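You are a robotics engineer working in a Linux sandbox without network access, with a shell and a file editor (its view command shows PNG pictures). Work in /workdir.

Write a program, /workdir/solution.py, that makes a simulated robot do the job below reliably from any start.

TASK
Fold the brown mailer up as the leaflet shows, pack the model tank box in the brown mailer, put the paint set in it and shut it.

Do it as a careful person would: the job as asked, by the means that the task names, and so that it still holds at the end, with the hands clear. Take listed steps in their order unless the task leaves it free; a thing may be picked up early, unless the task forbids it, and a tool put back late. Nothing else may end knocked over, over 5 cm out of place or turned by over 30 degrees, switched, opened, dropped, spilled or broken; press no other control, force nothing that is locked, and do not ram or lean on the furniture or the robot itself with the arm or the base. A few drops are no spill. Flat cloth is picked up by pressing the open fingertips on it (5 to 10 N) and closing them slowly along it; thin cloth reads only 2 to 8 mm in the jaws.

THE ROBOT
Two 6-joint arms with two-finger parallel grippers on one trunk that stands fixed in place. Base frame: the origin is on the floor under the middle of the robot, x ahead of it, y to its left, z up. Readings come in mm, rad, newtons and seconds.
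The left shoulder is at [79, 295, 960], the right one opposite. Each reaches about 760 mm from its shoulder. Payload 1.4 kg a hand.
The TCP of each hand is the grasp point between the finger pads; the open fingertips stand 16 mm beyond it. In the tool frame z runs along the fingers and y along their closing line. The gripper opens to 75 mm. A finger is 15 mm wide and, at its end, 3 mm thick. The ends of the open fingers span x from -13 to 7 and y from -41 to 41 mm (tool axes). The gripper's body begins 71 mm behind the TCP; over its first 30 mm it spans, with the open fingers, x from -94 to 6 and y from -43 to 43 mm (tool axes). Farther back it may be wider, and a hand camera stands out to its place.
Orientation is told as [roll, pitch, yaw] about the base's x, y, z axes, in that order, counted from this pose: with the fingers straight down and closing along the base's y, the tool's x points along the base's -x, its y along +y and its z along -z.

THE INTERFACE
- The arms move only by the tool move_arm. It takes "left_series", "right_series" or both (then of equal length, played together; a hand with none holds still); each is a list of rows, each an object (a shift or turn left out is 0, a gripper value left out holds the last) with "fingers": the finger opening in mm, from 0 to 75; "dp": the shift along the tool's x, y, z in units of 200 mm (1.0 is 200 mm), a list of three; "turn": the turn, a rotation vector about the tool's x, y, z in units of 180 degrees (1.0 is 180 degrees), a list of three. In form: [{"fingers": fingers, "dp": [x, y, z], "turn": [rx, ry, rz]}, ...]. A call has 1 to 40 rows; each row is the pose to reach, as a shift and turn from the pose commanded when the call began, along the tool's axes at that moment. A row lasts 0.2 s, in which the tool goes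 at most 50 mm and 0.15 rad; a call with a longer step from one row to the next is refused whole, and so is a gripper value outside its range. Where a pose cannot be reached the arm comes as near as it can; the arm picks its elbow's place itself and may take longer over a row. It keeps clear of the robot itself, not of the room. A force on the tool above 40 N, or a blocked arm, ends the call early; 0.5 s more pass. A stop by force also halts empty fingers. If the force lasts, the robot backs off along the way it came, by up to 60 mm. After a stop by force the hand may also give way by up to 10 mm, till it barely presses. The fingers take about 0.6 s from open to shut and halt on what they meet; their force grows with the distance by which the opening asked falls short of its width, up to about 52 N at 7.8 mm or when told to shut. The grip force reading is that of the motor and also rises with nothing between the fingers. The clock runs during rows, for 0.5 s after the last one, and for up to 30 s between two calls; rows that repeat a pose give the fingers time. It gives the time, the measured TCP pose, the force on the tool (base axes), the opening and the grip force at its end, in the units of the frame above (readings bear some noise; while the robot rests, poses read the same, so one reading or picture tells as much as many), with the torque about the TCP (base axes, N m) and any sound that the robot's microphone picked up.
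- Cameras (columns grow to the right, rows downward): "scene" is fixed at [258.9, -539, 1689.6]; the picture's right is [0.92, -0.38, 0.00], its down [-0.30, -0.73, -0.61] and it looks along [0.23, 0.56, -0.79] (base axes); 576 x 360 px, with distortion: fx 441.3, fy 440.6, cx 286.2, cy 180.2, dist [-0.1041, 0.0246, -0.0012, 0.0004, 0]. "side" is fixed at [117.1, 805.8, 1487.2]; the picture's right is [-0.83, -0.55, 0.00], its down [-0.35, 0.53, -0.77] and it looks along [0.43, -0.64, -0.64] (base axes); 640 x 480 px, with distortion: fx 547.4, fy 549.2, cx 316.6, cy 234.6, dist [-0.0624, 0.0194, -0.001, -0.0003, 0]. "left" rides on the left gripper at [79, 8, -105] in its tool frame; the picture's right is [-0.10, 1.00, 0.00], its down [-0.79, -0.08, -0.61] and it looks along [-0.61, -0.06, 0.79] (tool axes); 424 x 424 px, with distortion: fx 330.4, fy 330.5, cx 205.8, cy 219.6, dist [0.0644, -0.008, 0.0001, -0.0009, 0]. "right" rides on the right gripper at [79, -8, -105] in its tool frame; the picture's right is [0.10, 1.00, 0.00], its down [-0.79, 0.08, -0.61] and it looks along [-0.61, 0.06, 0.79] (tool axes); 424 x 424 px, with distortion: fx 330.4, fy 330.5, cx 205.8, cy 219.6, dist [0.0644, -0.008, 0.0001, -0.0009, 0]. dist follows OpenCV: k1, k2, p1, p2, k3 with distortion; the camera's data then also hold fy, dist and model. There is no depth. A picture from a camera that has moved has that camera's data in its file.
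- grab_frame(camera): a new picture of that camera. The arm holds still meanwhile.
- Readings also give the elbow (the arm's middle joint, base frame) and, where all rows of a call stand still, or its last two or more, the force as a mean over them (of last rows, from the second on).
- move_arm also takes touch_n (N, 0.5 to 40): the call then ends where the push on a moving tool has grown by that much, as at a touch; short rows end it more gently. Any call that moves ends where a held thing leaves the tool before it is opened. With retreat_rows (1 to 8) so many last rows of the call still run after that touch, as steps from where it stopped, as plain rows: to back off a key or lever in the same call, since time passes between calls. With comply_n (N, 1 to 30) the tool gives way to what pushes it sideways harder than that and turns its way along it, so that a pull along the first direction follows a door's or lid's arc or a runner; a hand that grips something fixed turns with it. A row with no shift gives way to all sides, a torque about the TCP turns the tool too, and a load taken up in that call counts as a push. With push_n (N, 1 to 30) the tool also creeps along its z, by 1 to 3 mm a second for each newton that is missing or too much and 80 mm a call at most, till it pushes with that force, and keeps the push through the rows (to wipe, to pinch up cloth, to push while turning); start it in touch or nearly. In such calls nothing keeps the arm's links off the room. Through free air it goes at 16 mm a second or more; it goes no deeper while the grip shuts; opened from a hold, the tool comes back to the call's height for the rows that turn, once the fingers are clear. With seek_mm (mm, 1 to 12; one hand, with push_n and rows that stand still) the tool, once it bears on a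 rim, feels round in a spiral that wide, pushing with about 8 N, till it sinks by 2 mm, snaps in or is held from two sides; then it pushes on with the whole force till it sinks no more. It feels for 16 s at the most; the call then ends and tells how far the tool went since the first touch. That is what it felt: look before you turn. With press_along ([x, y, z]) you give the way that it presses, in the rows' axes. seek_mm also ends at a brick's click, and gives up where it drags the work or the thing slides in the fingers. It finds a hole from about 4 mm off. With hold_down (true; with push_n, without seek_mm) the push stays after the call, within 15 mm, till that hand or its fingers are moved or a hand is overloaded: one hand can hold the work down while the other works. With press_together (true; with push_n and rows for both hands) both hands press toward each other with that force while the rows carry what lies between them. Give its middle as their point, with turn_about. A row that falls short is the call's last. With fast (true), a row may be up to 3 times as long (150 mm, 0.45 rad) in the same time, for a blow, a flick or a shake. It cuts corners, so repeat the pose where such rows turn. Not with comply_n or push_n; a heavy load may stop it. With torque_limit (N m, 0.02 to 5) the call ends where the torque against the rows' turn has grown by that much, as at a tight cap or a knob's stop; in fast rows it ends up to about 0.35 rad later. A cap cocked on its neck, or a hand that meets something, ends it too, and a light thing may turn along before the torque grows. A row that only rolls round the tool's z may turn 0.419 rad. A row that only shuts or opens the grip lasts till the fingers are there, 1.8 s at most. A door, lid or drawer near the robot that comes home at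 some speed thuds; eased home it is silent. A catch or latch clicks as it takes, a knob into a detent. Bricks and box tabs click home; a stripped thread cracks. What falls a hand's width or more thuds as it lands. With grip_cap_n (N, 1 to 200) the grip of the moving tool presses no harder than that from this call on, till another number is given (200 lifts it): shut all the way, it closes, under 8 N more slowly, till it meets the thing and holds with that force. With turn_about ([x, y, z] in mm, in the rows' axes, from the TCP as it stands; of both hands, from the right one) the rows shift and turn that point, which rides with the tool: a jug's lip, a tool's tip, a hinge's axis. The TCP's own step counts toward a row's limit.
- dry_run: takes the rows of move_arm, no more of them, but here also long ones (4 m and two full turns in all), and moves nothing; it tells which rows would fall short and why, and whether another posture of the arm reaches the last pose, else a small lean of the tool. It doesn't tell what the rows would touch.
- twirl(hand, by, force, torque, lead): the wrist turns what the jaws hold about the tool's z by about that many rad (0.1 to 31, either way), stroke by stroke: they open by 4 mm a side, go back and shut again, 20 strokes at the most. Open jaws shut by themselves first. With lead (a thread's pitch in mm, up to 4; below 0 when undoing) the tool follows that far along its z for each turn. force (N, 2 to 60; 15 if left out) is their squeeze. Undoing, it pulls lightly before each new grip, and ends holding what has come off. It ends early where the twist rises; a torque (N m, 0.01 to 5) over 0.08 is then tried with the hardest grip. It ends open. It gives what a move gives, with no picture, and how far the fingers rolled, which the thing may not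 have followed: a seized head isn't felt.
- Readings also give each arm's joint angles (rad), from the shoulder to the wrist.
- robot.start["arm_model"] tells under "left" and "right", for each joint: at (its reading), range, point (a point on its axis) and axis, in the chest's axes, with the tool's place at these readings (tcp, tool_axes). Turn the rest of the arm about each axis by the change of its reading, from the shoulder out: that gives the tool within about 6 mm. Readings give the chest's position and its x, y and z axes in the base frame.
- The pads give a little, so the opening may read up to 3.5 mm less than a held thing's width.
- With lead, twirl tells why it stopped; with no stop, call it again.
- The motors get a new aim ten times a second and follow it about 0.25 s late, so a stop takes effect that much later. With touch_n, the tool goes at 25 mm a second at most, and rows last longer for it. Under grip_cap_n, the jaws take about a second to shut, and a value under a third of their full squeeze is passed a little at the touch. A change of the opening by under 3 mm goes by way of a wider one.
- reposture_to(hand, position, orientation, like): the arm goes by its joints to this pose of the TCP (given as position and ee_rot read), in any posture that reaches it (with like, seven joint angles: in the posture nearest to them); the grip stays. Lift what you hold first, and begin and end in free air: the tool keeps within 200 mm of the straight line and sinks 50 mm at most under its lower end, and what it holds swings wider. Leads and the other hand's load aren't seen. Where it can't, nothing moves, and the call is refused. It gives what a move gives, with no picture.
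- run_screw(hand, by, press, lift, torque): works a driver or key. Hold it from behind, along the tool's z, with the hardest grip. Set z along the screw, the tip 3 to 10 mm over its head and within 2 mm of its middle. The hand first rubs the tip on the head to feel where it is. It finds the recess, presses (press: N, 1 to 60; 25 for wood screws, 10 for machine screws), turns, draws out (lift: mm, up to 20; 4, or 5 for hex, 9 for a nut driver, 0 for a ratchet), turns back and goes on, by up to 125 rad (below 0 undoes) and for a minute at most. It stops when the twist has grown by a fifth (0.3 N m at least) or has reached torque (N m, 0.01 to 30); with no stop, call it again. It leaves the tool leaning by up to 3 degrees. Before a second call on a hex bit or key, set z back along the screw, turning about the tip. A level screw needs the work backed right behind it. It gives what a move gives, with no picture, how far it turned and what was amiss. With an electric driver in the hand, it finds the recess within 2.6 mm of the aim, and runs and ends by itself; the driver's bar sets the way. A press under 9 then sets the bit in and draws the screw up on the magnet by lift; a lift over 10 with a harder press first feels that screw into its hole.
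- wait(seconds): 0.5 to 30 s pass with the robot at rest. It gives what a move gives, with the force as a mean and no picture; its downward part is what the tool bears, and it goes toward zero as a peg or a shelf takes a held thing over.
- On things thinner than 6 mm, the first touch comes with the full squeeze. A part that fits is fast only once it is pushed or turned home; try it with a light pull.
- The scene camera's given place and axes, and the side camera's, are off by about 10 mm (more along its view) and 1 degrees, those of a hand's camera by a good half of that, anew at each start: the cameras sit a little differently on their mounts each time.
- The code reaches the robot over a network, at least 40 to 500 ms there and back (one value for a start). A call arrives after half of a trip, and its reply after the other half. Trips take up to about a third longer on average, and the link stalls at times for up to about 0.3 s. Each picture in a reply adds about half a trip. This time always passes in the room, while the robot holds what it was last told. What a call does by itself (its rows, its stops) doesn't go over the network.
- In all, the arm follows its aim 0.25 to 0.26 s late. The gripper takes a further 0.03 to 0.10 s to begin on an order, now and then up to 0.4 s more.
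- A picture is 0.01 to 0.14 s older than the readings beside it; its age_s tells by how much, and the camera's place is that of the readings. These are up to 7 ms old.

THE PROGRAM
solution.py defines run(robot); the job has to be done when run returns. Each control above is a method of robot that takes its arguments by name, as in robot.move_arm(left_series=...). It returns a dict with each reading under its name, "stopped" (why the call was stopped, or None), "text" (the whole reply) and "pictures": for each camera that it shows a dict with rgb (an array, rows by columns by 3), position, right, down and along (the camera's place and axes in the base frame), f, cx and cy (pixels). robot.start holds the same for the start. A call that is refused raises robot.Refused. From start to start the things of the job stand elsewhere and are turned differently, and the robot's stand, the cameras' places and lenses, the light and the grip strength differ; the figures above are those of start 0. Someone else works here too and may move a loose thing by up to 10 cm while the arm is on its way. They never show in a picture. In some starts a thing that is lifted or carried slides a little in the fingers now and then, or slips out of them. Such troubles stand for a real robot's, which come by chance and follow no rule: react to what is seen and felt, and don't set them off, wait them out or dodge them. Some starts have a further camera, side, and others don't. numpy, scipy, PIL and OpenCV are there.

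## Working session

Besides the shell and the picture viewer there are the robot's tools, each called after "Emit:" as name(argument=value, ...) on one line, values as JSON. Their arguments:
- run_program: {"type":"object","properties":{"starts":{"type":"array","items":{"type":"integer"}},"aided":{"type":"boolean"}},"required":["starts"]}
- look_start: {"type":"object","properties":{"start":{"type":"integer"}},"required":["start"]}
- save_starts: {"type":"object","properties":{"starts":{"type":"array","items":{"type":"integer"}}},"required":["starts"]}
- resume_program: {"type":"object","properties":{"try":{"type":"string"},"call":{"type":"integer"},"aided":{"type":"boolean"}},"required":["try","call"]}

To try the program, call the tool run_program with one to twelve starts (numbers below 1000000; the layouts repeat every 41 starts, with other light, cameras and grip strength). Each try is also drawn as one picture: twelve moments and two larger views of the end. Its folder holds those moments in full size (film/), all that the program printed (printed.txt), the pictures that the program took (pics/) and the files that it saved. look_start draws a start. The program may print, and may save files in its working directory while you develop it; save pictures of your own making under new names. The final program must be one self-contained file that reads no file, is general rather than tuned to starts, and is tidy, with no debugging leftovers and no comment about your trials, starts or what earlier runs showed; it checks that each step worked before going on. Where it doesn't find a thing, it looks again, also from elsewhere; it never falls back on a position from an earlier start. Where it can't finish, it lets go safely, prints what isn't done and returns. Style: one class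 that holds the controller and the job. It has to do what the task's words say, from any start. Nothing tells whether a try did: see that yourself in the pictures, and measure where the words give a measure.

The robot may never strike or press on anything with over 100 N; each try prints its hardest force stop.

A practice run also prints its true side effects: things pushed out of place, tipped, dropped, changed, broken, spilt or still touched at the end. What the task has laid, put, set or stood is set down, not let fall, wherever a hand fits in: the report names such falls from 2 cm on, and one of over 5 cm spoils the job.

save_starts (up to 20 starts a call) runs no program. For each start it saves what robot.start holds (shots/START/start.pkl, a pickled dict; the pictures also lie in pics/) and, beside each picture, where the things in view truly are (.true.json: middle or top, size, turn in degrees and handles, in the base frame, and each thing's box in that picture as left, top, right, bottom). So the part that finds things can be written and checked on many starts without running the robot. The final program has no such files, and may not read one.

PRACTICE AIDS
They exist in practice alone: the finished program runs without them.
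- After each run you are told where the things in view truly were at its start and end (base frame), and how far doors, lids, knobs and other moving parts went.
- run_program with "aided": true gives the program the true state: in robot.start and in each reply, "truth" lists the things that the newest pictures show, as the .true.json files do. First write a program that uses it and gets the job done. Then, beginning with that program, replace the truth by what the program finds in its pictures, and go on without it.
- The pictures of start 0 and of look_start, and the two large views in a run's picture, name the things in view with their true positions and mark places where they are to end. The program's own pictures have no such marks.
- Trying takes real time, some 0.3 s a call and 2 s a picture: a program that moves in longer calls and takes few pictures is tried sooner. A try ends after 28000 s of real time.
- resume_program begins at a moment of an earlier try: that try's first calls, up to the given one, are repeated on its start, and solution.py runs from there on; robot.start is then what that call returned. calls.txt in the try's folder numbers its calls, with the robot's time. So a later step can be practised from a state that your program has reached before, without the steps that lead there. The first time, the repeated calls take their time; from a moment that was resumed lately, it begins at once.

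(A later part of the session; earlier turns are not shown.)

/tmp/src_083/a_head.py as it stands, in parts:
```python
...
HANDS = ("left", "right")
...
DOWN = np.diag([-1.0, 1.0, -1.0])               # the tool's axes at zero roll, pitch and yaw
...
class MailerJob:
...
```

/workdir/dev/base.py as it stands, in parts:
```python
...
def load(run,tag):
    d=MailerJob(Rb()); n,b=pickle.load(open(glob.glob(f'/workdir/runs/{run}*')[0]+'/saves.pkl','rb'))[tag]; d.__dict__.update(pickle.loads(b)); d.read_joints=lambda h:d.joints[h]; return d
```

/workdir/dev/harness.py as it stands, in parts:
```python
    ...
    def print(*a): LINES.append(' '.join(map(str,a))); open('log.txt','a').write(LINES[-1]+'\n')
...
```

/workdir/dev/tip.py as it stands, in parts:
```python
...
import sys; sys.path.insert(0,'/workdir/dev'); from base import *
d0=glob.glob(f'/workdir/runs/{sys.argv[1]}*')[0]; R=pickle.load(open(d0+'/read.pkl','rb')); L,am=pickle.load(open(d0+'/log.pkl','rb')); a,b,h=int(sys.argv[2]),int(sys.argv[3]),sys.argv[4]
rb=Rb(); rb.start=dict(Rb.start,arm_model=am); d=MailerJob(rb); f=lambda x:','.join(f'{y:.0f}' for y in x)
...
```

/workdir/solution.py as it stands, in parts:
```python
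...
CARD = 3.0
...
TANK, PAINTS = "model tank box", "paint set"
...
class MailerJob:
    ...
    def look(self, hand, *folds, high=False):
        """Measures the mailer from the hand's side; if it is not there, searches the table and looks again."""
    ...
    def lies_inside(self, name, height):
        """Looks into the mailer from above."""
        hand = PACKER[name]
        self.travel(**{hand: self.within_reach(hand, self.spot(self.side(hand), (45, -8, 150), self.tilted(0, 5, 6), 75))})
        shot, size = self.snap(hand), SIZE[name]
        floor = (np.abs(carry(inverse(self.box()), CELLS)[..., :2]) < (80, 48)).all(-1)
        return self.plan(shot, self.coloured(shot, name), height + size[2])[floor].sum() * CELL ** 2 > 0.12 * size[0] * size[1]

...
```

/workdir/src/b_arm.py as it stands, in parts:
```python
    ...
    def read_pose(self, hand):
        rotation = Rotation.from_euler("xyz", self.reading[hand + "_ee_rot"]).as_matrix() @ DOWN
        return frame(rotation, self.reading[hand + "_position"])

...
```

```bash
cd /workdir && for r in runs/072_* runs/078_* runs/083_*; do [ -f $r/log.txt ] || continue; case $r in *072_start138|*072_start142|*078_start169|*083_start227|*083_start232) f='*';; *) f=' ';; esac; echo "${r:5} $f $(grep 'in hand' $r/log.txt | sed -E 's/.*in hand (\[[^]]*\]) (-?[0-9.]+) (model|paint) r([0-9.]+).*tilt([0-9]+)/\3\1\2 t\5/; s/ +/ /g' | tr '\n' ' ')"; done
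```

```text
072_start124   model[ 3.5 0. -2.2]-1.0 t1 model[ 3.4 0. -2.6]-1.0 t1 paint[-6.6 -0. -1.2]-1.0 t0 paint[-4.4 -0. 1.9]-1.0 t0 
072_start125   model[ 1.6 -0. -5. ]1.0 t1 model[ 1.8 0. -4.9]0.0 t2 paint[ 3. -0. -8.2]-7.0 t1 paint[ 3.4 0. -6.9]-6.0 t5 
072_start126   model[ 2.5 -0. -2.2]2.0 t1 model[ 2.1 0. -2.2]2.0 t1 paint[-1. 0. -3.2]-2.0 t1 paint[-1. 0. -3.3]-0.0 t1 
072_start127   model[ 0.8 0. -3.3]-0.0 t1 model[ 2.1 0. -4.2]-0.0 t1 paint[ 0.6 -0. 0.2]1.0 t1 paint[ 0.2 -0. -0.1]2.0 t1 
072_start130   model[-3.9 0. 0.6]0.0 t0 model[-2.7 0. 0.8]-1.0 t1 paint[ 3.7 0. -4.9]-7.0 t1 paint[-5.4 -0. -9.9]-9.0 t5 
072_start131   model[ 1. -0. -0.2]-1.0 t0 model[ 3.3 0. -5. ]-3.0 t2 paint[ 4. 0. -2.4]-6.0 t1 paint[ 0.1 0. -10.1]-0.0 t7 
072_start132   model[3. 0. 2.4]-0.0 t0 model[2.3 0. 3.6]-0.0 t0 paint[ 2.9 -0. 1. ]-1.0 t1 paint[-3. 0. -2.5]-1.0 t1 
072_start133   model[ 2.3 0. -1.4]0.0 t0 model[ 1.1 0. -0.1]-0.0 t0 paint[ 6.8 -0. -9.2]0.0 t1 paint[ 2.4 0. -7.4]3.0 t1 
072_start135   model[ 0.3 0. -2.8]-0.0 t0 model[ 0.3 0. -2.3]0.0 t0 paint[ 6.2 0. -1.9]1.0 t1 paint[2.1 0. 1.2]1.0 t1 
072_start138 * model[ 1. -0. -3.6]2.0 t0 model[ 0.5 0. -2.6]2.0 t1 paint[-4.2 0. -9.1]-7.0 t1 paint[ 1. 0. -6.1]-6.0 t6 
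072_start139   model[1.3 0. 1.3]0.0 t0 model[ 0.9 -0. -1.8]3.0 t2 paint[-3.4 0. -5.4]-6.0 t1 paint[-3.1 0. -3.7]-5.0 t5 
072_start142 * model[-3.7 -0. -1.7]-3.0 t0 model[ -2.8 0. -10. ]-12.0 t1 paint[-3. 0. -3.4]0.0 t1 paint[ 3.1 0. -0.2]-2.0 t1 
078_start164   model[ 0.5 0. -0.8]-1.0 t1 model[ 0.9 0. -0.5]-1.0 t1 
078_start169 * model[-0.1 0. -1.1]1.0 t0 model[-1.3 0. 1.4]-0.0 t0 paint[-5.6 -0. 0.3]0.0 t0 paint[0.7 0. 4.5]-0.0 t0 
078_start177   model[-0.3 0. -4.8]1.0 t1 model[-0.4 0. -4.8]2.0 t1 paint[1.7 0. 0.4]2.0 t1 paint[ 0.6 0. -1.7]1.0 t2 
078_start178   model[-0.1 0. -0.7]4.0 t0 model[ 0.3 0. -4.7]-0.0 t3 paint[ 4.2 0. -0.2]2.0 t1 paint[2.9 0. 0.8]2.0 t1 
078_start182   model[ 1.9 0. -1.9]-1.0 t0 model[ 2.2 0. -1.5]-1.0 t1 paint[-0.3 0. -5.5]-1.0 t1 paint[-0.7 0. -6.1]0.0 t1 
078_start185   model[-2.5 0. -4.9]-5.0 t1 model[-1.7 -0. -3.7]-4.0 t3 paint[0.9 0. 6.5]-3.0 t0 paint[-1.8 0. 3.2]-2.0 t3 
078_start187   model[-0.8 0. 3.7]-0.0 t0 model[-0.3 0. 4.4]-1.0 t0 paint[ 3.1 0. -2.6]1.0 t1 paint[ 2.9 0. -3. ]1.0 t1 
078_start190   model[ 0.8 -0. -2.8]-1.0 t0 model[ 1.9 0. -1.4]0.0 t1 paint[ 0.3 -0. 3.3]1.0 t0 paint[2.7 0. 1.4]1.0 t1 
078_start193   
078_start200   model[3.5 0. 0. ]-0.0 t0 model[0.5 0. 4. ]-1.0 t1 paint[-59.2 -0. -7.7]-13.0 t1 paint[-51.4 -0. -2.6]-14.0 t11 
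078_start202   model[ 4.4 0. -2.6]-1.0 t0 model[ 4. 0. -9.4]-1.0 t1 paint[-3.3 0. -7. ]-0.0 t1 paint[-0.2 0. -2.9]-3.0 t2 
078_start203   model[2.9 0. 3.6]-0.0 t1 model[4.3 0. 3. ]-1.0 t1 paint[ 0.3 -0. -4.5]-6.0 t1 paint[ 3.9 0. -3.4]-7.0 t4 
083_start205   model[2.8 0. 0.2]0.0 t1 model[ 2.8 0. -1.4]1.0 t1 paint[ 0.6 0. -5.6]6.0 t1 paint[-1.6 -0. -3.6]4.0 t4 
083_start211   model[-1.8 0. 1.9]-1.0 t0 model[-1.2 0. 3.1]-1.0 t0 paint[ 4.5 0. -2.8]6.0 t1 paint[ 1.9 0. -1.5]6.0 t5 
083_start216   model[ 5.8 0. -1.2]1.0 t0 model[ 5.4 0. -1.4]2.0 t1 paint[2.1 0. 6. ]-0.0 t1 paint[3. 0. 6.2]-1.0 t0 
083_start222   model[ 1.4 -0. -2.1]2.0 t1 model[ 1. 0. -1.2]1.0 t1 paint[ 6.4 -0. -5.5]1.0 t2 paint[ 2.2 0. -4.7]2.0 t1 
083_start225   model[2. 0. 0.]-1.0 t1 model[ 3.1 0. -1. ]-1.0 t1 paint[-9.7 0. -8.5]3.0 t1 paint[-3.6 -0. -4.7]-0.0 t3 
083_start227 * model[ 2.1 -0. -1.3]-0.0 t0 model[0.5 0. 0.9]0.0 t1 paint[ 2.6 0. -7. ]7.0 t1 paint[ 1.7 0. -5.8]7.0 t5 
083_start229   model[ 3. 0. -1.6]1.0 t1 model[ 1.7 -0. -0.4]1.0 t1 paint[ 0.2 0. -3.4]-10.0 t1 paint[-2. -0. 1.3]-2.0 t9 
083_start230   
083_start232 * model[ 0.1 0. -1.8]-2.0 t1 model[ 0.6 0. -1.9]-2.0 t0 paint[4.3 0. 3.4]-1.0 t1 paint[2.9 0. 2.1]-2.0 t1 
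083_start233   model[0.7 0. 1.6]-0.0 t0 model[-0.5 -0. -0.4]2.0 t0 paint[ 3.2 0. -4.3]2.0 t1 paint[ 4.5 0. -9.5]8.0 t1 
083_start234   model[-0.8 -0. 2.7]1.0 t0 model[ 2.4 -0. 0.5]-1.0 t1 paint[-1. 0. -1.8]1.0 t1 paint[ 2. 0. -3.9]0.0 t1 
083_start235   model[0.5 0. 0.4]0.0 t0 model[0.8 0. 0.3]0.0 t0 paint[0.2 0. 1. ]-2.0 t0 paint[-1.4 0. 0.7]-3.0 t1 
```

```bash
cd /workdir && grep -ril "kit" --include=*.json --include=*.txt --include=*.md . | head; sed -n 308,332p runs/083_start227/calls.txt
```

```text
308 615.6 s grab_frame
309 617.6 s move_arm
310 618.7 s move_arm
311 619.8 s move_arm
312 620.8 s move_arm
313 622.4 s move_arm
314 623.3 s move_arm
315 624.3 s move_arm
316 626.0 s move_arm
317 627.8 s move_arm
318 628.0 s grab_frame
319 636.6 s move_arm
320 637.5 s reposture_to
321 637.8 s grab_frame
322 638.9 s move_arm
323 639.9 s move_arm
324 640.8 s move_arm
325 643.6 s move_arm
326 645.6 s move_arm
327 647.9 s move_arm
328 649.7 s move_arm
329 650.0 s grab_frame
330 652.6 s move_arm
331 652.8 s grab_frame
332 656.7 s move_arm
```

```bash
cd /workdir && cat > /tmp/pp5.py <<'E'
import sys; sys.path.insert(0,'/workdir/dev'); from base import *
BAD=('072_start138','072_start142','078_start169','083_start227','083_start232')
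for run in sorted(glob.glob('/workdir/runs/083_*')+glob.glob('/workdir/runs/078_*')+glob.glob('/workdir/runs/072_*')):
    try: R=pickle.load(open(run+'/read.pkl','rb'))
    except Exception as e: continue
    M=[(n,k,r) for n,k,r in R if 'left_opening' in r and k!='grab_frame']
    held=[i for i,(n,k,r) in enumerate(M) if 49<r['left_opening']<56 and r['left_grip_force']>12 and n>230]
    if not held: continue
    a,b=held[0],held[-1]
    o=''
    for i in range(b-1,b+3):
        r=M[i][2]; Rm=Rotation.from_euler('xyz',r['left_ee_rot']).as_matrix()@DOWN
        y=Rm[:,1]; x=np.cross(y,Z); F=np.array(r['left_contact_force']); d=np.array(r['left_position'])-M[b-1][2]['left_position']
        o+=f" | d({d@x:3.0f},{d@y:3.0f}) F({F@x:3.0f},{F@y:3.0f},{F[2]:3.0f}) roll{np.degrees(np.arcsin(y[2])):2.0f}"+(' H' if r.get('heard') else '')
    print(run[-12:],'*' if run[-12:] in BAD else ' ',o)
E
python /tmp/pp5.py
```

```text
072_start124    | d(  0,  0) F( -0,  1, -2) roll-2 | d( -3,  1) F( -1, -0,  5) roll-2 | d( -3,  1) F( -0, -0,  2) roll-2 | d(  1, -1) F( -1, -0, -2) roll-2
072_start125    | d(  0,  0) F(  5, -0, -2) roll-1 | d( -2, -0) F(  0, -0,  4) roll-2 | d( -2, -0) F(  2,  0,  3) roll-2 | d(  1, -2) F(  1, -0, -3) roll-2
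072_start126    | d(  0,  0) F(  6,  1, -1) roll 0 | d( -0,  1) F( -3,  0,  6) roll-0 | d( -0, -0) F( -0,  0,  0) roll-0 | d(  1, -0) F( -5, -1, -2) roll 0
072_start127    | d(  0,  0) F( -0,  0, -0) roll 0 | d( -5, -1) F( -1,  0,  4) roll 0 | d( -5, -1) F(  1,  1,  1) roll 0 | d( -2,  0) F( -1, -1, -2) roll 0
072_start130    | d(  0,  0) F(  1,  0, -1) roll 0 | d( -5, -1) F( -2, -1,  6) roll 0 | d( -5, -1) F( -2, -2,  5) roll 0 | d(  1,  1) F(  2,  1, -2) roll 0
072_start131    | d(  0,  0) F( -1,  0, -0) roll-1 | d( -6, -0) F(  0,  0,  5) roll-1 | d( -6, -0) F(  0,  0,  0) roll-1 | d( -1,  0) F( -0, -0, -3) roll-1
072_start132    | d(  0,  0) F( -1, -1, -1) roll 0 | d( -2, -2) F( -4, -1,  8) roll 0 | d( -1, -2) F( -0,  0, -0) roll 0 | d(  2,  0) F( -2, -0, -2) roll 1
072_start133    | d(  0,  0) F(  1,  0, -1) roll 1 | d( -6, -1) F( -0,  0,  6) roll 1 | d( -7, -1) F( -0, -0,  4) roll 1 | d( -2,  2) F( -0,  0, -1) roll 1
072_start135    | d(  0,  0) F(  4,  0, -2) roll 0 | d( -6, -2) F( -1, -1,  6) roll 0 | d( -5, -2) F( -1,  0, -0) roll 0 | d( -0,  1) F(  1,  1, -2) roll 0
072_start138 *  | d(  0,  0) F(  6,  1, -1) roll-0 | d( -5, -1) F( -3, -1,  7) roll-0 | d( -5, -1) F( -0,  1, -0) roll-0 | d( -3, -1) F( -1, -0, -1) roll-0
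072_start139    | d(  0,  0) F(  0, -0, -1) roll 1 | d( -3, -2) F( -2,  0,  7) roll 1 | d( -3, -2) F( -1, -1,  4) roll 1 | d(  2,  2) F(  0, -0, -2) roll 1
072_start142 *  | d(  0,  0) F(  5,  1, -2) roll-2 | d( -3,  2) F( -0,  0,  4) roll-2 | d( -7,  2) F( -0, -0,  2) roll-2 | d( -3, -2) F( -3, -0, -2) roll-2
078_start164    | d(  0,  0) F(  3,  1, -3) roll-1 | d( -1,  2) F( -1, -0,  6) roll-1 | d( -1,  1) F(  1,  1,  0) roll-1 | d(  1,  2) F(  1, -0, -2) roll-1
078_start169 *  | d(  0,  0) F( -6, -1,  0) roll-2 | d( -2,  2) F( -1,  0,  8) roll-2 | d( -1,  2) F( -5, -1,  5) roll-2 | d(  2,  0) F( -3, -1, -2) roll-2
078_start177    | d(  0,  0) F(  8,  2, -1) roll 0 | d( -3, -2) F(  2,  1,  5) roll 0 | d( -4, -1) F( -1, -1,  2) roll-0 | d(  1,  0) F(  0, -1, -1) roll 0
078_start178    | d(  0,  0) F(  6,  2, -2) roll-0 | d( -3,  0) F( -3,  0,  6) roll-0 | d( -6, -0) F( -0,  0,  4) roll-1 | d(  0,  0) F(  1,  0, -1) roll-0
078_start182    | d(  0,  0) F(  1,  1,  2) roll 1 | d( -4, -2) F( -4, -0,  4) roll 1 | d( -4, -1) F(  0, -0, -1) roll 1 | d(  0,  0) F(  1,  1, -0) roll 1
078_start185    | d(  0,  0) F( -1,  1, -2) roll-2 | d( -3,  2) F( -4, -1,  5) roll-2 | d( -4,  2) F( -1,  0,  4) roll-2 | d( -0, -0) F( -0,  1, -2) roll-2
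078_start187    | d(  0,  0) F(  2, -0, -2) roll-2 | d( -3,  2) F(  1, -0,  6) roll-2 | d( -2,  2) F( -3, -0,  5) roll-2 | d( -1,  0) F( -5, -1, -2) roll-2
078_start190    | d(  0,  0) F(  2, -1, -1) roll 2 | d( -4, -5) F( -2, -0,  5) roll 2 | d( -3, -4) F( -1, -0,  4) roll 2 | d( -2,  0) F(  0, -1, -2) roll 2
078_start200    | d(  0,  0) F(  8,  1, -1) roll-1 | d(  5,  1) F( -3, -0,  6) roll-1 | d(  7,  2) F( -1, -1,  6) roll-1 | d(  7,  1) F(  3,  1, -2) roll-1
078_start202    | d(  0,  0) F(  2,  0, -1) roll 3 | d( -5, -3) F( -3, -0,  6) roll 3 | d( -7, -4) F(  0, -1,  1) roll 3 | d( -1,  1) F(  1,  0, -2) roll 3
078_start203    | d(  0,  0) F( -3, -1, -2) roll 2 | d( -2, -4) F( -1,  1,  8) roll 2 | d( -1, -5) F( -1, -1,  6) roll 2 | d(  0, -1) F( -0,  0, -2) roll 2
083_start205    | d(  0,  0) F(  5,  1, -1) roll-1 | d( -3,  0) F( -1, -1,  5) roll-1 | d( -3,  0) F(  1, -1,  0) roll-2 | d( -0,  1) F( -3, -2, -2) roll-1
083_start211    | d(  0,  0) F( -4, -1, -2) roll-1 | d( -7,  1) F( -1, -0,  7) roll-1 | d( -7,  1) F( -2, -0,  5) roll-1 | d( -2,  0) F(  0,  0, -1) roll-1
083_start216    | d(  0,  0) F(  3, -0, -2) roll 0 | d( -3, -2) F( -1, -0,  8) roll-0 | d( -3, -2) F( -1,  0,  5) roll-0 | d( -0, -0) F(  0,  0, -2) roll-0
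083_start222    | d(  0,  0) F( -2,  0, -1) roll 2 | d( -4, -5) F(  0,  1,  6) roll 2 | d( -3, -4) F(  0, -0,  6) roll 2 | d(  0, -1) F(  1,  1, -2) roll 2
083_start225    | d(  0,  0) F(  1,  0, -2) roll-1 | d( -3, -1) F( -2,  0,  5) roll-1 | d( -3, -1) F(  1,  1,  0) roll-1 | d( -0,  1) F(  4,  1, -2) roll-1
083_start227 *  | d(  0,  0) F( -0, -0, -2) roll 0 | d( -4, -1) F( -6,  0,  6) roll 0 | d( -4, -2) F(  1, -1,  1) roll 0 | d(  0,  1) F( -3, -2, -1) roll 0
083_start229    | d(  0,  0) F(  5,  1, -2) roll-1 | d( -3,  1) F(  0, -1,  8) roll-1 | d( -3,  1) F( -0,  0,  0) roll-1 | d( -0,  1) F( -3, -0, -2) roll-1
083_start232 *  | d(  0,  0) F(  4,  1, -0) roll-1 | d(  1,  1) F(  2,  1,  6) roll-1 | d(  1,  3) F( -0,  1,  4) roll-1 | d(  4,  2) F( -3, -0, -2) roll-0
083_start233    | d(  0,  0) F( -0, -0, -3) roll 2 | d( -4, -4) F(  0,  0,  6) roll 1 | d( -3, -5) F(  0, -0, -0) roll 1 | d( -1, -0) F(  0, -0, -2) roll 2
083_start234    | d(  0,  0) F(  2, -0, -2) roll-0 | d(  0, -1) F( -3, -0,  6) roll-1 | d(  1,  0) F(  1, -1,  0) roll-1 | d(  0,  1) F( -1,  1, -2) roll-1
083_start235    | d(  0,  0) F( -1, -1, -1) roll 1 | d( -5, -3) F( -2,  0,  6) roll 1 | d( -5, -3) F( -2, -0,  4) roll 1 | d( -0,  1) F( -1, -0, -2) roll 1
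```

```bash
cd /workdir && cat dev/mk.py dev/base.py; sed -n 1,45p src/d_see.py; ls runs/083_start227/pics | tail -5; cat runs/083_start227/pics/$(ls runs/083_start227/pics | grep json | tail -1) | head -c 900
```

```text
"mk.py script [run tag] -> solution.py"
import sys,glob,pickle,zlib,base64
src=''.join(open(f).read() for f in sorted(glob.glob('/workdir/src/[a-y]_*.py')))
if sys.argv[1]=='final': open('/workdir/solution.py','w').write(src+open('/workdir/src/z_tail.py').read()); sys.exit()
st='STATE=None;CALL=0'
if len(sys.argv)>2:
    d=glob.glob(f'/workdir/runs/{sys.argv[2]}*')[0]; n,b=pickle.load(open(d+'/saves.pkl','rb'))[sys.argv[3]]; st=f"STATE={base64.b64encode(zlib.compress(b))!r};CALL={n}"; print('resume',d,n)
open('/workdir/solution.py','w').write(src+'\nMOCK=False;'+st+'\n'+open('/workdir/dev/harness.py').read()+open('/workdir/dev/common.py').read()+open(f'/workdir/dev/{sys.argv[1]}.py').read())
import sys,glob,pickle,numpy as np
G={}; exec(compile(''.join(open(f).read() for f in sorted(glob.glob('/workdir/src/[a-y]_*.py'))),'src','exec'),G); globals().update({k:v for k,v in G.items() if not k.startswith('__')})
np.set_printoptions(precision=1,suppress=True,linewidth=200)
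class Rb:
    class Refused(Exception): pass
    start=pickle.load(open('/workdir/shots/6/start.pkl','rb'))
def load(run,tag):
    d=MailerJob(Rb()); n,b=pickle.load(open(glob.glob(f'/workdir/runs/{run}*')[0]+'/saves.pkl','rb'))[tag]; d.__dict__.update(pickle.loads(b)); d.read_joints=lambda h:d.joints[h]; return d

    # ------------------------------------------------------------------ seeing

    def snap(self, camera):
        return self.prepare(camera, self.robot.grab_frame(camera=camera)["pictures"][camera])

    def prepare(self, camera, picture):
        axes = Rotation.from_matrix(np.array([picture[key] for key in ("right", "down", "along")]).T).as_matrix()
        shot = {"camera": camera, "pose": frame(axes, picture["position"]),
                "focal": np.array([picture["f"], picture.get("fy", picture["f"])]),
                "centre": np.array([picture["cx"], picture["cy"]]), "dist": np.array(picture.get("dist", np.zeros(5)))}
        if camera in HANDS:
            shot.update(joints=self.read_joints(camera), opening=self.opening[camera],
                        pose=inverse(self.read_pose(camera)) @ shot["pose"])
        colour = gaussian_filter(picture["rgb"].astype(np.float32), (0.7, 0.7, 0))
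        pale = (np.ptp(colour, axis=2) < 0.3 * colour.max(2)) & (colour[..., 2] > 0.7 * np.percentile(colour[..., 2], 98))
        pale &= colour.max(2) < 250
        if pale.mean() > 0.03:
            self.white[camera] = unit(np.median(colour[pale], axis=0)) * 3 ** 0.5
        shot["colour"] = colour = colour / self.white.get(camera, 1.0)
        red, green, blue = colour.transpose(2, 0, 1)
        card = (red - blue > 0.28 * red) & (green > 0.6 * red) & (red > 30)
        share = (red - blue) / (red + 8) * (green > 0.55 * red) * (green < red)
        level = max(np.median(share[card]), 0.2) if card.any() else 0.45
        dark = 0.55 * np.median(red[card]) if card.any() else 70
        shot.update(red=red, card=card, tint=np.clip(share / level, 0, 1), dark=dark,
                    table=(np.ptp(colour, axis=2) < 0.2 * red) & (green > 1.15 * dark))
        return shot

    def camera_pose(self, shot):
        """The camera's true pose, and how each of its unknowns would move it (turn, shift at the origin)."""
        camera, twists = shot["camera"], np.zeros((len(self.state), 6))
        pose = shot["pose"]
        if camera in HANDS:
            tool, axes, points = self.true_chain(camera, shot["joints"])
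            twists[ZERO[camera]] = np.c_[axes, np.cross(points, axes)]
            pose = tool @ pose
        for where in (MOUNT[camera], WOBBLE):
            pose = pose @ screw(self.state[where])
            axes = pose[:3, :3].T
            twists[where] = np.block([[axes, np.cross(pose[:3, 3], axes)], [np.zeros((3, 3)), axes]])
        return pose, twists

    @staticmethod
    def project(shot, pose, points):
532_right.png
534_right.json
534_right.png
540_right.json
540_right.png
{"position": [280.9, -325.8, 1037.2], "right": [-0.9793, 0.0998, -0.1761], "down": [-0.1288, 0.3637, 0.9226], "along": [0.1561, 0.9261, -0.3432], "f": 330.4, "cx": 205.8, "cy": 219.6, "fy": 330.5, "dist": [0.0644, -0.008, 0.0001, -0.0009, 0], "model": "radial", "age_s": 0.03}
```

```bash
cd /workdir && cat > dev/replay.py <<'E'
"offline replay of a logged try from a saved step: gives the calls' arguments"
import sys; sys.path.insert(0,'/workdir/dev'); from base import *
class Stop(Exception): pass
def replay(run,tag,upto,hook=None):
    d0=glob.glob(f'/workdir/runs/{run}*')[0]; R={n:(k,r) for n,k,r in pickle.load(open(d0+'/read.pkl','rb'))}; L={l['n']:l for l in pickle.load(open(d0+'/log.pkl','rb'))[0]}
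    S=pickle.load(open(d0+'/saves.pkl','rb')); n0,b=S[tag]; d=MailerJob(Rb()); d.__dict__.update(pickle.loads(b)); calls={}
    class F:
        Refused=Rb.Refused; n=n0
        def __getattr__(s,k):
            def f(**kw):
                if s.n>=upto: raise Stop
                s.n+=1; kk,r=R[s.n]; assert kk==k,(s.n,kk,k); calls[s.n]=(k,kw); hook and hook(d,s.n,k,kw,r)
                if k=='grab_frame':
                    sh=L[s.n]['shot']; P=sh['pose']
                    if sh['camera'] in HANDS: P=d.read_pose(sh['camera'])@P
                    r=dict(r,pictures={sh['camera']:dict(rgb=sh['rgb'],position=P[:3,3],right=P[:3,0],down=P[:3,1],along=P[:3,2],f=sh['focal'][0],fy=sh['focal'][1],cx=sh['centre'][0],cy=sh['centre'][1],dist=sh['dist'])})
                return r
            return f
    d.robot=F(); d.reading=next(R[n][1] for n in range(n0,0,-1) if R[n][0]!='grab_frame')
    skip=[t for t in S if S[t][0]<n0]; att=d.attempt
    d.attempt=lambda title,*a: True if title in skip else att(title,*a)
    try: d.run()
    except Stop: pass
    return d,calls
E
cat > /tmp/r1.py <<'E'
import sys; sys.path.insert(0,'/workdir/dev'); from replay import *
d,calls=replay('083_start227','pack the model tank box',327)
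for n in range(316,328):
    k,kw=calls[n]; s=kw.get('left_series')
    print(n,k,{a:b for a,b in kw.items() if not a.endswith('series')} if k=='move_arm' else '',s and (len(s),s[0]['fingers'],s[-1]['fingers'],np.array(s[-1]['dp'])*200))
s=calls[319][1]['left_series']; 
pickle.dump((calls,{k:v for k,v in d.__dict__.items() if k not in('robot','reading','panels','marks','index','log','attempt')}),open('/tmp/r227.pkl','wb'))
E
python /tmp/r1.py
```

```text
316 move_arm {'grip_cap_n': 22} (5, 45.0, 45.0, array([ 1.1, -1.6,  0.1]))
317 move_arm {} (5, 45.0, 45.0, array([-14.1,   0.4, -38.9]))
318 grab_frame  None
319 move_arm {} (35, 45.0, 45.0, array([ 175.9, -363.1, -102.4]))
320 reposture_to  None
321 grab_frame  None
322 move_arm {} (1, 45.0, 45.0, array([ 2.9,  0.3, 12. ]))
323 move_arm {} (1, 45.0, 45.0, array([-12.2,   3.6, -11.4]))
324 move_arm {} (1, 45.0, 45.0, array([ 1.4,  3.4, -3.5]))
325 move_arm {} (10, 45.0, 45.0, array([47.4, -4.9, 86.3]))
326 move_arm {'grip_cap_n': 200} (3, 63.0, 63.0, array([0., 0., 0.]))
327 move_arm {} (8, 63.0, 63.0, array([-41.9,   2.3, -90.8]))
```

```bash
cd /workdir && cat > dev/mkr.py <<'E'
"mkr.py: program that repeats recorded calls"
import pickle,sys
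calls,state=pickle.load(open('/tmp/r227.pkl','rb'))
seq=[calls[int(n)] for n in sys.argv[1:]]
open('/workdir/solution.py','w').write(f"CALLS={seq!r}\ndef run(robot):\n    for k,kw in CALLS:\n        r=getattr(robot,k)(**kw); print(r['clock'],r['left_position'],r['left_opening'],r['left_contact_force'],r['stopped'])\n")
E
python dev/mkr.py 325 326 327; python -c "import ast;ast.parse(open('solution.py').read())"; wc -c solution.py
```

```text
3558 solution.py
```

Emit:
resume_program(try="083_start227", call=324)

```text
start 227: the program ran to its end; ended at 648 s after 3 calls; force stops 1, the hardest at 40 N; side effects: none; picture: runs/084_start227/film.png
truly, at the start (base frame, mm): brown mailer middle [470.0, -41.0, 751.0], turned -77.0 degrees; model tank box middle [453.0, 366.0, 760.0], turned 20.0 degrees; brown mailer inside top [474.0, -40.0, 753.0], turned -77.0 degrees; paint set middle [648.0, -216.0, 758.0], turned 38.0 degrees; brown mailer left front ear middle [368.0, 46.0, 751.0], turned to -0.0 degrees (shut 90.0, open 0.0); brown mailer left inner wall middle [429.0, 140.0, 751.0], turned to -0.0 degrees (shut 90.0, open 0.0); brown mailer left wall top middle [436.0, 108.0, 751.0], turned to -0.0 degrees (shut 90.0, open 0.0); brown mailer left outer wall middle [444.0, 75.0, 751.0], turned to -0.0 degrees (shut 90.0, open 0.0); brown mailer front wall middle [391.0, -59.0, 751.0], turned to 0.0 degrees (shut 90.0, open 0.0); brown mailer left back ear middle [525.0, 82.0, 751.0], turned to 0.0 degrees (shut 90.0, open 0.0); brown mailer back wall middle [551.0, -23.0, 751.0], turned to -0.0 degrees (shut 90.0, open 0.0); brown mailer left lid wing middle [607.0, 92.0, 751.0], turned to 0.0 degrees (shut 90.0, open 0.0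); brown mailer right front ear middle [416.0, -164.0, 751.0], turned to -0.0 degrees (shut 90.0, open 0.0); brown mailer right inner wall middle [512.0, -222.0, 751.0], turned to -0.0 degrees (shut 90.0, open 0.0); brown mailer right outer wall middle [497.0, -157.0, 751.0], turned to -0.0 degrees (shut 90.0, open 0.0); brown mailer lid middle [629.0, -5.0, 751.0], turned to -0.0 degrees (shut 90.0, open 0.0)
truly, at the end (base frame, mm): brown mailer middle [382.0, -34.0, 751.0], turned -55.0 degrees; model tank box middle [382.0, -30.0, 763.0], turned -55.0 degrees; brown mailer inside top [386.0, -31.0, 753.0], turned -55.0 degrees; paint set middle [648.0, -216.0, 758.0], turned 38.0 degrees; brown mailer lid middle [433.0, 2.0, 862.0], turned to -0.5 degrees (shut 90.0, open 0.0); brown mailer front wall middle [338.0, -65.0, 782.0], turned to 84.2 degrees (shut 90.0, open 0.0); brown mailer back wall middle [427.0, -2.0, 782.0], turned to 84.5 degrees (shut 90.0, open 0.0); brown mailer right wall top middle [432.0, -103.0, 813.0], turned to 86.8 degrees (shut 90.0, open 0.0); brown mailer left wall top middle [333.0, 36.0, 812.0], turned to 93.2 degrees (shut 90.0, open 0.0); brown mailer right inner wall middle [429.0, -100.0, 783.0], turned to 92.5 degrees (shut 90.0, open 0.0); brown mailer left inner wall middle [335.0, 33.0, 782.0], turned to 86.2 degrees (shut 90.0, open 0.0); brown mailer right outer wall middle [434.0, -106.0, 782.0], turned to 89.5 degrees (shut 90.0, open 0.0); brown mailer right front ear middle [406.0, -122.0, 783.0], turned to 89.4 degrees (shut 90.0, open 0.0); brown mailer right back ear middle [458.0, -85.0, 783.0], turned to 89.4 degrees (shut 90.0, open 0.0); brown mailer left outer wall middle [331.0, 38.0, 782.0], turned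 to 89.5 degrees (shut 90.0, open 0.0); brown mailer left front ear middle [307.0, 17.0, 783.0], turned to 89.4 degrees (shut 90.0, open 0.0)
truly, parts that move: brown mailer left front ear turns from 90 (shut) to 0 (open) degrees: -0 at the start, -0.7 to 165.7 on the way, 89.4 at the end; brown mailer left inner wall turns from 90 (shut) to 0 (open) degrees: -0 at the start, -0 to 112.7 on the way, 86.2 at the end; brown mailer left wall top turns from 90 (shut) to 0 (open) degrees: -0 at the start, -0.4 to 97.9 on the way, 93.2 at the end; brown mailer left outer wall turns from 90 (shut) to 0 (open) degrees: -0 at the start, -0 to 90.4 on the way, 89.5 at the end; brown mailer front wall turns from 90 (shut) to 0 (open) degrees: 0 at the start, 0 to 129.5 on the way, 84.2 at the end; brown mailer left back ear turns from 90 (shut) to 0 (open) degrees: 0 at the start, -36.6 to 172 on the way, 89.4 at the end; brown mailer back wall turns from 90 (shut) to 0 (open) degrees: -0 at the start, -0.1 to 152 on the way, 84.5 at the end; brown mailer left lid wing turns from 90 (shut) to 0 (open) degrees: 0 at the start, 0 to 1.2 on the way, 0.9 at the end
643.6 [381.0, -33.8, 771.1] 52.7 [-3.9, 3.7, 5.8] None
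645.6 [381.2, -34.3, 772.1] 63.0 [0.1, 0.0, -0.6] None
647.9 [385.5, -37.2, 845.9] 63.0 [1.1, -0.4, -1.2] None
```

```bash
cd /workdir && cat dev/common.py dev/t1.py && cat > dev/mkr2.py <<'E'
import pickle,sys,glob,zlib,base64
calls,state=pickle.load(open('/tmp/r227.pkl','rb'))
src=''.join(open(f).read() for f in sorted(glob.glob('/workdir/src/[a-y]_*.py')))
state={k:v for k,v in state.items()}
import io
st=f"STATE=None;CALL=0;ST={base64.b64encode(zlib.compress(pickle.dumps(state)))!r};CALLS={[calls[n] for n in (325,326,327)]!r}"
script='''
def script(d):
    d.__dict__.update(pickle.loads(zlib.decompress(base64.b64decode(ST)))); d.robot.n=324
    for k,kw in CALLS: d.reading=getattr(d.robot,k)(**kw)
    d.look('left'); print(d.lies_inside(TANK,CARD))
    SKIP.extend(["find the mailer","make room","lay the blank out","raise the front wall","raise the back wall","close the right side","close the left side","pack the model tank box"])
    d.run()
'''
open('/workdir/solution.py','w').write(src+'\nMOCK=False;'+st+'\n'+open('/workdir/dev/harness.py').read()+open('/workdir/dev/common.py').read()+script)
E
cat > /tmp/r2.py <<'E'
import sys; sys.path.insert(0,'/workdir/dev'); from replay import *
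d,calls=replay('083_start227','pack the model tank box',327)
print(d.carried, d.opening, d.aim['left'][:3,3], d.joints['left'])
E
python /tmp/r2.py; python dev/mkr2.py; python -c "
import ast;ast.parse(open('solution.py').read())"
```

```text
import os
CFG=eval(os.environ.get('CFG','(359,-21,-83,180,(369,354,121),(631,-86,11))'))
WATCH.update(shut_lid=(9,'right'))
def script(d): d.run()
{} {'left': 75, 'right': 75} [387.2 -38.8 855. ] [ 0.9  0.3  1.8  0.8  1.7 -0.1]
```

```bash
cd /workdir && sed -i 's/box.,327)/box'"'"',328)/; s/range(316,328)/range(325,329)/' /tmp/r1.py && python /tmp/r1.py && sed -i 's/(325,326,327)/(325,326,327,328)/' dev/mkr2.py && python dev/mkr2.py && python -c "
import ast;ast.parse(open('solution.py').read())" && python - <<'E'
import sys; sys.path.insert(0,'/workdir/dev'); from base import *
c,s=pickle.load(open('/tmp/r227.pkl','rb')); print(s.keys(), s['carried'])
import re; print(set(re.findall(rb'[A-Za-z_.]{6,}',pickle.dumps(s)))&{b'__main__',b'builtins',b'Carried',b'Panel'})
E
```

```text
325 move_arm {} (10, 45.0, 45.0, array([47.4, -4.9, 86.3]))
326 move_arm {'grip_cap_n': 200} (3, 63.0, 63.0, array([0., 0., 0.]))
327 move_arm {} (8, 63.0, 63.0, array([-41.9,   2.3, -90.8]))
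328 move_arm {} (5, 75.0, 75.0, array([109.6, -29.7, -65.3]))
dict_keys(['arms', 'aim', 'joints', 'drift', 'wrench', 'opening', 'state', 'spread', 'cameras', 'edge', 'lane', 'obstacles', 'things', 'load', 'carried', 'known', 'white', 'clicked', 'latched', 'taken', 'unsure', 'bias']) {}
set()
```

Emit:
resume_program(try="083_start227", call=324)

```text
start 227: the program ran to its end; ended at 929 s after 158 calls; force stops 0; side effects: none; picture: runs/085_start227/film.png
truly, at the start (base frame, mm): brown mailer middle [470.0, -41.0, 751.0], turned -77.0 degrees; model tank box middle [453.0, 366.0, 760.0], turned 20.0 degrees; brown mailer inside top [474.0, -40.0, 753.0], turned -77.0 degrees; paint set middle [648.0, -216.0, 758.0], turned 38.0 degrees; brown mailer left front ear middle [368.0, 46.0, 751.0], turned to -0.0 degrees (shut 90.0, open 0.0); brown mailer left inner wall middle [429.0, 140.0, 751.0], turned to -0.0 degrees (shut 90.0, open 0.0); brown mailer left wall top middle [436.0, 108.0, 751.0], turned to -0.0 degrees (shut 90.0, open 0.0); brown mailer left outer wall middle [444.0, 75.0, 751.0], turned to -0.0 degrees (shut 90.0, open 0.0); brown mailer front wall middle [391.0, -59.0, 751.0], turned to 0.0 degrees (shut 90.0, open 0.0); brown mailer left back ear middle [525.0, 82.0, 751.0], turned to 0.0 degrees (shut 90.0, open 0.0); brown mailer back wall middle [551.0, -23.0, 751.0], turned to -0.0 degrees (shut 90.0, open 0.0); brown mailer left lid wing middle [607.0, 92.0, 751.0], turned to 0.0 degrees (shut 90.0, open 0.0); brown mailer right front ear middle [416.0, -164.0, 751.0], turned to -0.0 degrees (shut 90.0, open 0.0); brown mailer right inner wall middle [512.0, -222.0, 751.0], turned to -0.0 degrees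 (shut 90.0, open 0.0); brown mailer right outer wall middle [497.0, -157.0, 751.0], turned to -0.0 degrees (shut 90.0, open 0.0); brown mailer lid middle [629.0, -5.0, 751.0], turned to -0.0 degrees (shut 90.0, open 0.0)
truly, at the end (base frame, mm): brown mailer middle [371.0, -36.0, 751.0], turned -99.0 degrees; model tank box middle [378.0, -34.0, 763.0], turned -98.0 degrees; paint set middle [372.0, -41.0, 782.0], turned 80.0 degrees; brown mailer right wall top middle [357.0, -120.0, 813.0], turned to 85.5 degrees (shut 90.0, open 0.0); brown mailer right outer wall middle [356.0, -124.0, 782.0], turned to 89.6 degrees (shut 90.0, open 0.0); brown mailer right front ear middle [328.0, -115.0, 781.0], turned to 89.4 degrees (shut 90.0, open 0.0); brown mailer right inner wall middle [358.0, -117.0, 783.0], turned to 93.8 degrees (shut 90.0, open 0.0); brown mailer right lid wing middle [360.0, -111.0, 788.0], turned to 92.6 degrees (shut 90.0, open 0.0); brown mailer left wall top middle [385.0, 48.0, 812.0], turned to 91.8 degrees (shut 90.0, open 0.0); brown mailer lid middle [371.0, -36.0, 810.0], turned to 91.4 degrees (shut 90.0, open 0.0); brown mailer left outer wall middle [386.0, 51.0, 782.0], turned to 89.6 degrees (shut 90.0, open 0.0); brown mailer left inner wall middle [384.0, 44.0, 783.0], turned to 87.5 degrees (shut 90.0, open 0.0); brown mailer front wall middle [320.0, -28.0, 782.0], turned to 89.0 degrees (shut 90.0, open 0.0); brown mailer tuck flap middle [323.0, -28.0, 781.0], turned to 88.1 degrees (shut 90.0, open 0.0); brown mailer left lid wing middle [385.0, 38.0, 788.0], turned to 93.1 degrees (shut 90.0, open 0.0); brown mailer back wall middle [421.0, -45.0, 782.0], turned to 91.2 degrees (shut 90.0, open 0.0)
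truly, parts that move: brown mailer left front ear turns from 90 (shut) to 0 (open) degrees: -0 at the start, -0 to 89.5 on the way, 89.4 at the end; brown mailer left inner wall turns from 90 (shut) to 0 (open) degrees: -0 at the start, -0 to 87.6 on the way, 87.5 at the end; brown mailer left wall top turns from 90 (shut) to 0 (open) degrees: -0 at the start, -0 to 94.5 on the way, 91.8 at the end; brown mailer left outer wall turns from 90 (shut) to 0 (open) degrees: -0 at the start, -0 to 89.9 on the way, 89.6 at the end; brown mailer front wall turns from 90 (shut) to 0 (open) degrees: 0 at the start, 0 to 90.6 on the way, 89 at the end; brown mailer left back ear turns from 90 (shut) to 0 (open) degrees: 0 at the start, 0 to 89.5 on the way, 89.5 at the end; brown mailer back wall turns from 90 (shut) to 0 (open) degrees: -0 at the start, -0 to 91.3 on the way, 91.2 at the end; brown mailer left lid wing turns from 90 (shut) to 0 (open) degrees: 0 at the start, 0 to 172 on the way, 93.1 at the end
The mailer is folded, packed and shut. troubles 0
```

```bash
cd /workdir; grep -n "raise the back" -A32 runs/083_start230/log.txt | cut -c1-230
```

```text
26:== raise the back wall 111
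27-[125 t193] raise_back r q65
28-[138 t216] raise_back l q71
29-[148 t239] raise_back r q58 back=34
30-  TXT 155 stopped in row 14 (right hand): the force on the tool passed its limit at 40 N (the readings are from after the stop); the commanded pose is now the measured one
31-  reposture 163
32-[164 t282] raise_back r q-43 e(75,-31,25) back=45/38 lbe=-24/-0 rbe=-20/0
33-[164 t282] raise_back r q-50 e(77,-28,16) back=85/38 lbe=-20/-0 rbe=-22/0
34-  search [290. 110.]
35-[168 t286] raise_back r q69 back=37 lbe=-14/-0
36-  reposture 170
37-  TXT 176 right hand out of reach, approached as far as the arm can: row 10 (row 10: the arm would meet the robot's body; short by 4.0 mm and 0.017 rad)
38-  TXT 177 right hand out of reach, approached as far as the arm can: row 1 (row 1: the arm would meet the robot's body; short by 44.0 mm and 0.14 rad)
39:Could not raise the back wall yet: a move was cut short: a pose was out of reach
40-  in raise_back:1689 press_back:1079 l(165,2,8) m(4,2,-2) F(-0,0,8) g74.8/0 r(65,1,53) m(0,0,0) F(2,0,5) g0.2/46
41-[179 t308]   truth back=128 lid=-3 rfe=3 rw=2 x=287 y=115 yaw=-123
42-  reposture 188
43-[190 t327] script r q24 front=65 back=74 rbe=-20/-1 rw=4
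44-[190 t327] script r q24 front=65 back=74 rbe=-20/-1 rw=4
45-  search [275. 120.]
46-[194 t333] script r q66 e(4,3,0) front=65 back=73 lbe=-17/-1 rw=4
47-  TXT 202 right hand out of reach, approached as far as the arm can: row 10 (row 10: the arm would meet the robot's body; short by 5.0 mm and 0.035 rad)
48-  TXT 203 right hand out of reach, approached as far as the arm can: row 1 (row 1: the arm would meet the robot's body; short by 25.0 mm and 0.07 rad)
49:Could not raise the back wall yet: a move was cut short: a pose was out of reach
50-  in raise_back:1689 press_back:1079 l(162,-0,8) m(1,-0,-2) F(0,-1,8) g74.7/0 r(72,7,48) m(0,0,0) F(2,1,4) g0.0/45
51-[205 t357]   truth back=136 lid=2 lbe=-2 rbe=-2 rw=2 x=284 y=115 yaw=-120
52-  reposture 215
53-[217 t378] script r q-33 e(13,0,6) tilt1 front=9 back=94/79 rbe=-18/-1 rw=44/2
54-[217 t378] script r q16 e(9,12,1) tilt1 front=1 back=101/79 rbe=-19/-1 rw=0
55-  search [265. 115.]
56-[221 t386] script r q50 e(5,4,0) front=45 back=78 lbe=-17/-1 rw=4
57:Could not raise the back wall yet: the left hand cannot reach [379. 252. 790.]
58-  in raise_back:1689 press_back:1071 hold_down:916 travel:465 route:418 reach:229 l(158,-92,176) m(-1,-0,2) F(1,-0,0) g74.8/0 r(310,283,171) m(2,-1,-3) F(-0,-1,1) g74.9/0
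59-[224 t390]   truth front=46 back=79 rw=2 x=275 y=110 yaw=-129
60-[232 t399] script r q9 front=23 back=81 rbe=-18/-1 rw=1
61-[232 t399] script r q9 front=23 back=81 rbe=-19/-1 rw=1
62-  search [270. 110.]
63-[236 t406] script r q51 e(3,4,1) front=44 back=78 lbe=-17/-1 rbe=-20/-1 rw=4
64:Could not raise the back wall yet: the left hand cannot reach [378. 253. 790.]
65-  in raise_back:1689 press_back:1071 hold_down:916 travel:465 route:418 reach:229 l(158,-91,176) m(-1,-0,2) F(0,1,-0) g74.8/0 r(311,283,173) m(1,-0,-2) F(0,-0,0) g74.9/0
66-[239 t411]   truth front=46 back=79 rw=2 x=275 y=110 yaw=-129
67:Not done: raise the back wall; close the right side; close the left side; pack the model tank box; pack the paint set; fold the left wing; fold the right wing; shut the lid.
68-[245 t418] end front=46 back=79 rw=2 x=275 y=110 yaw=-129
```

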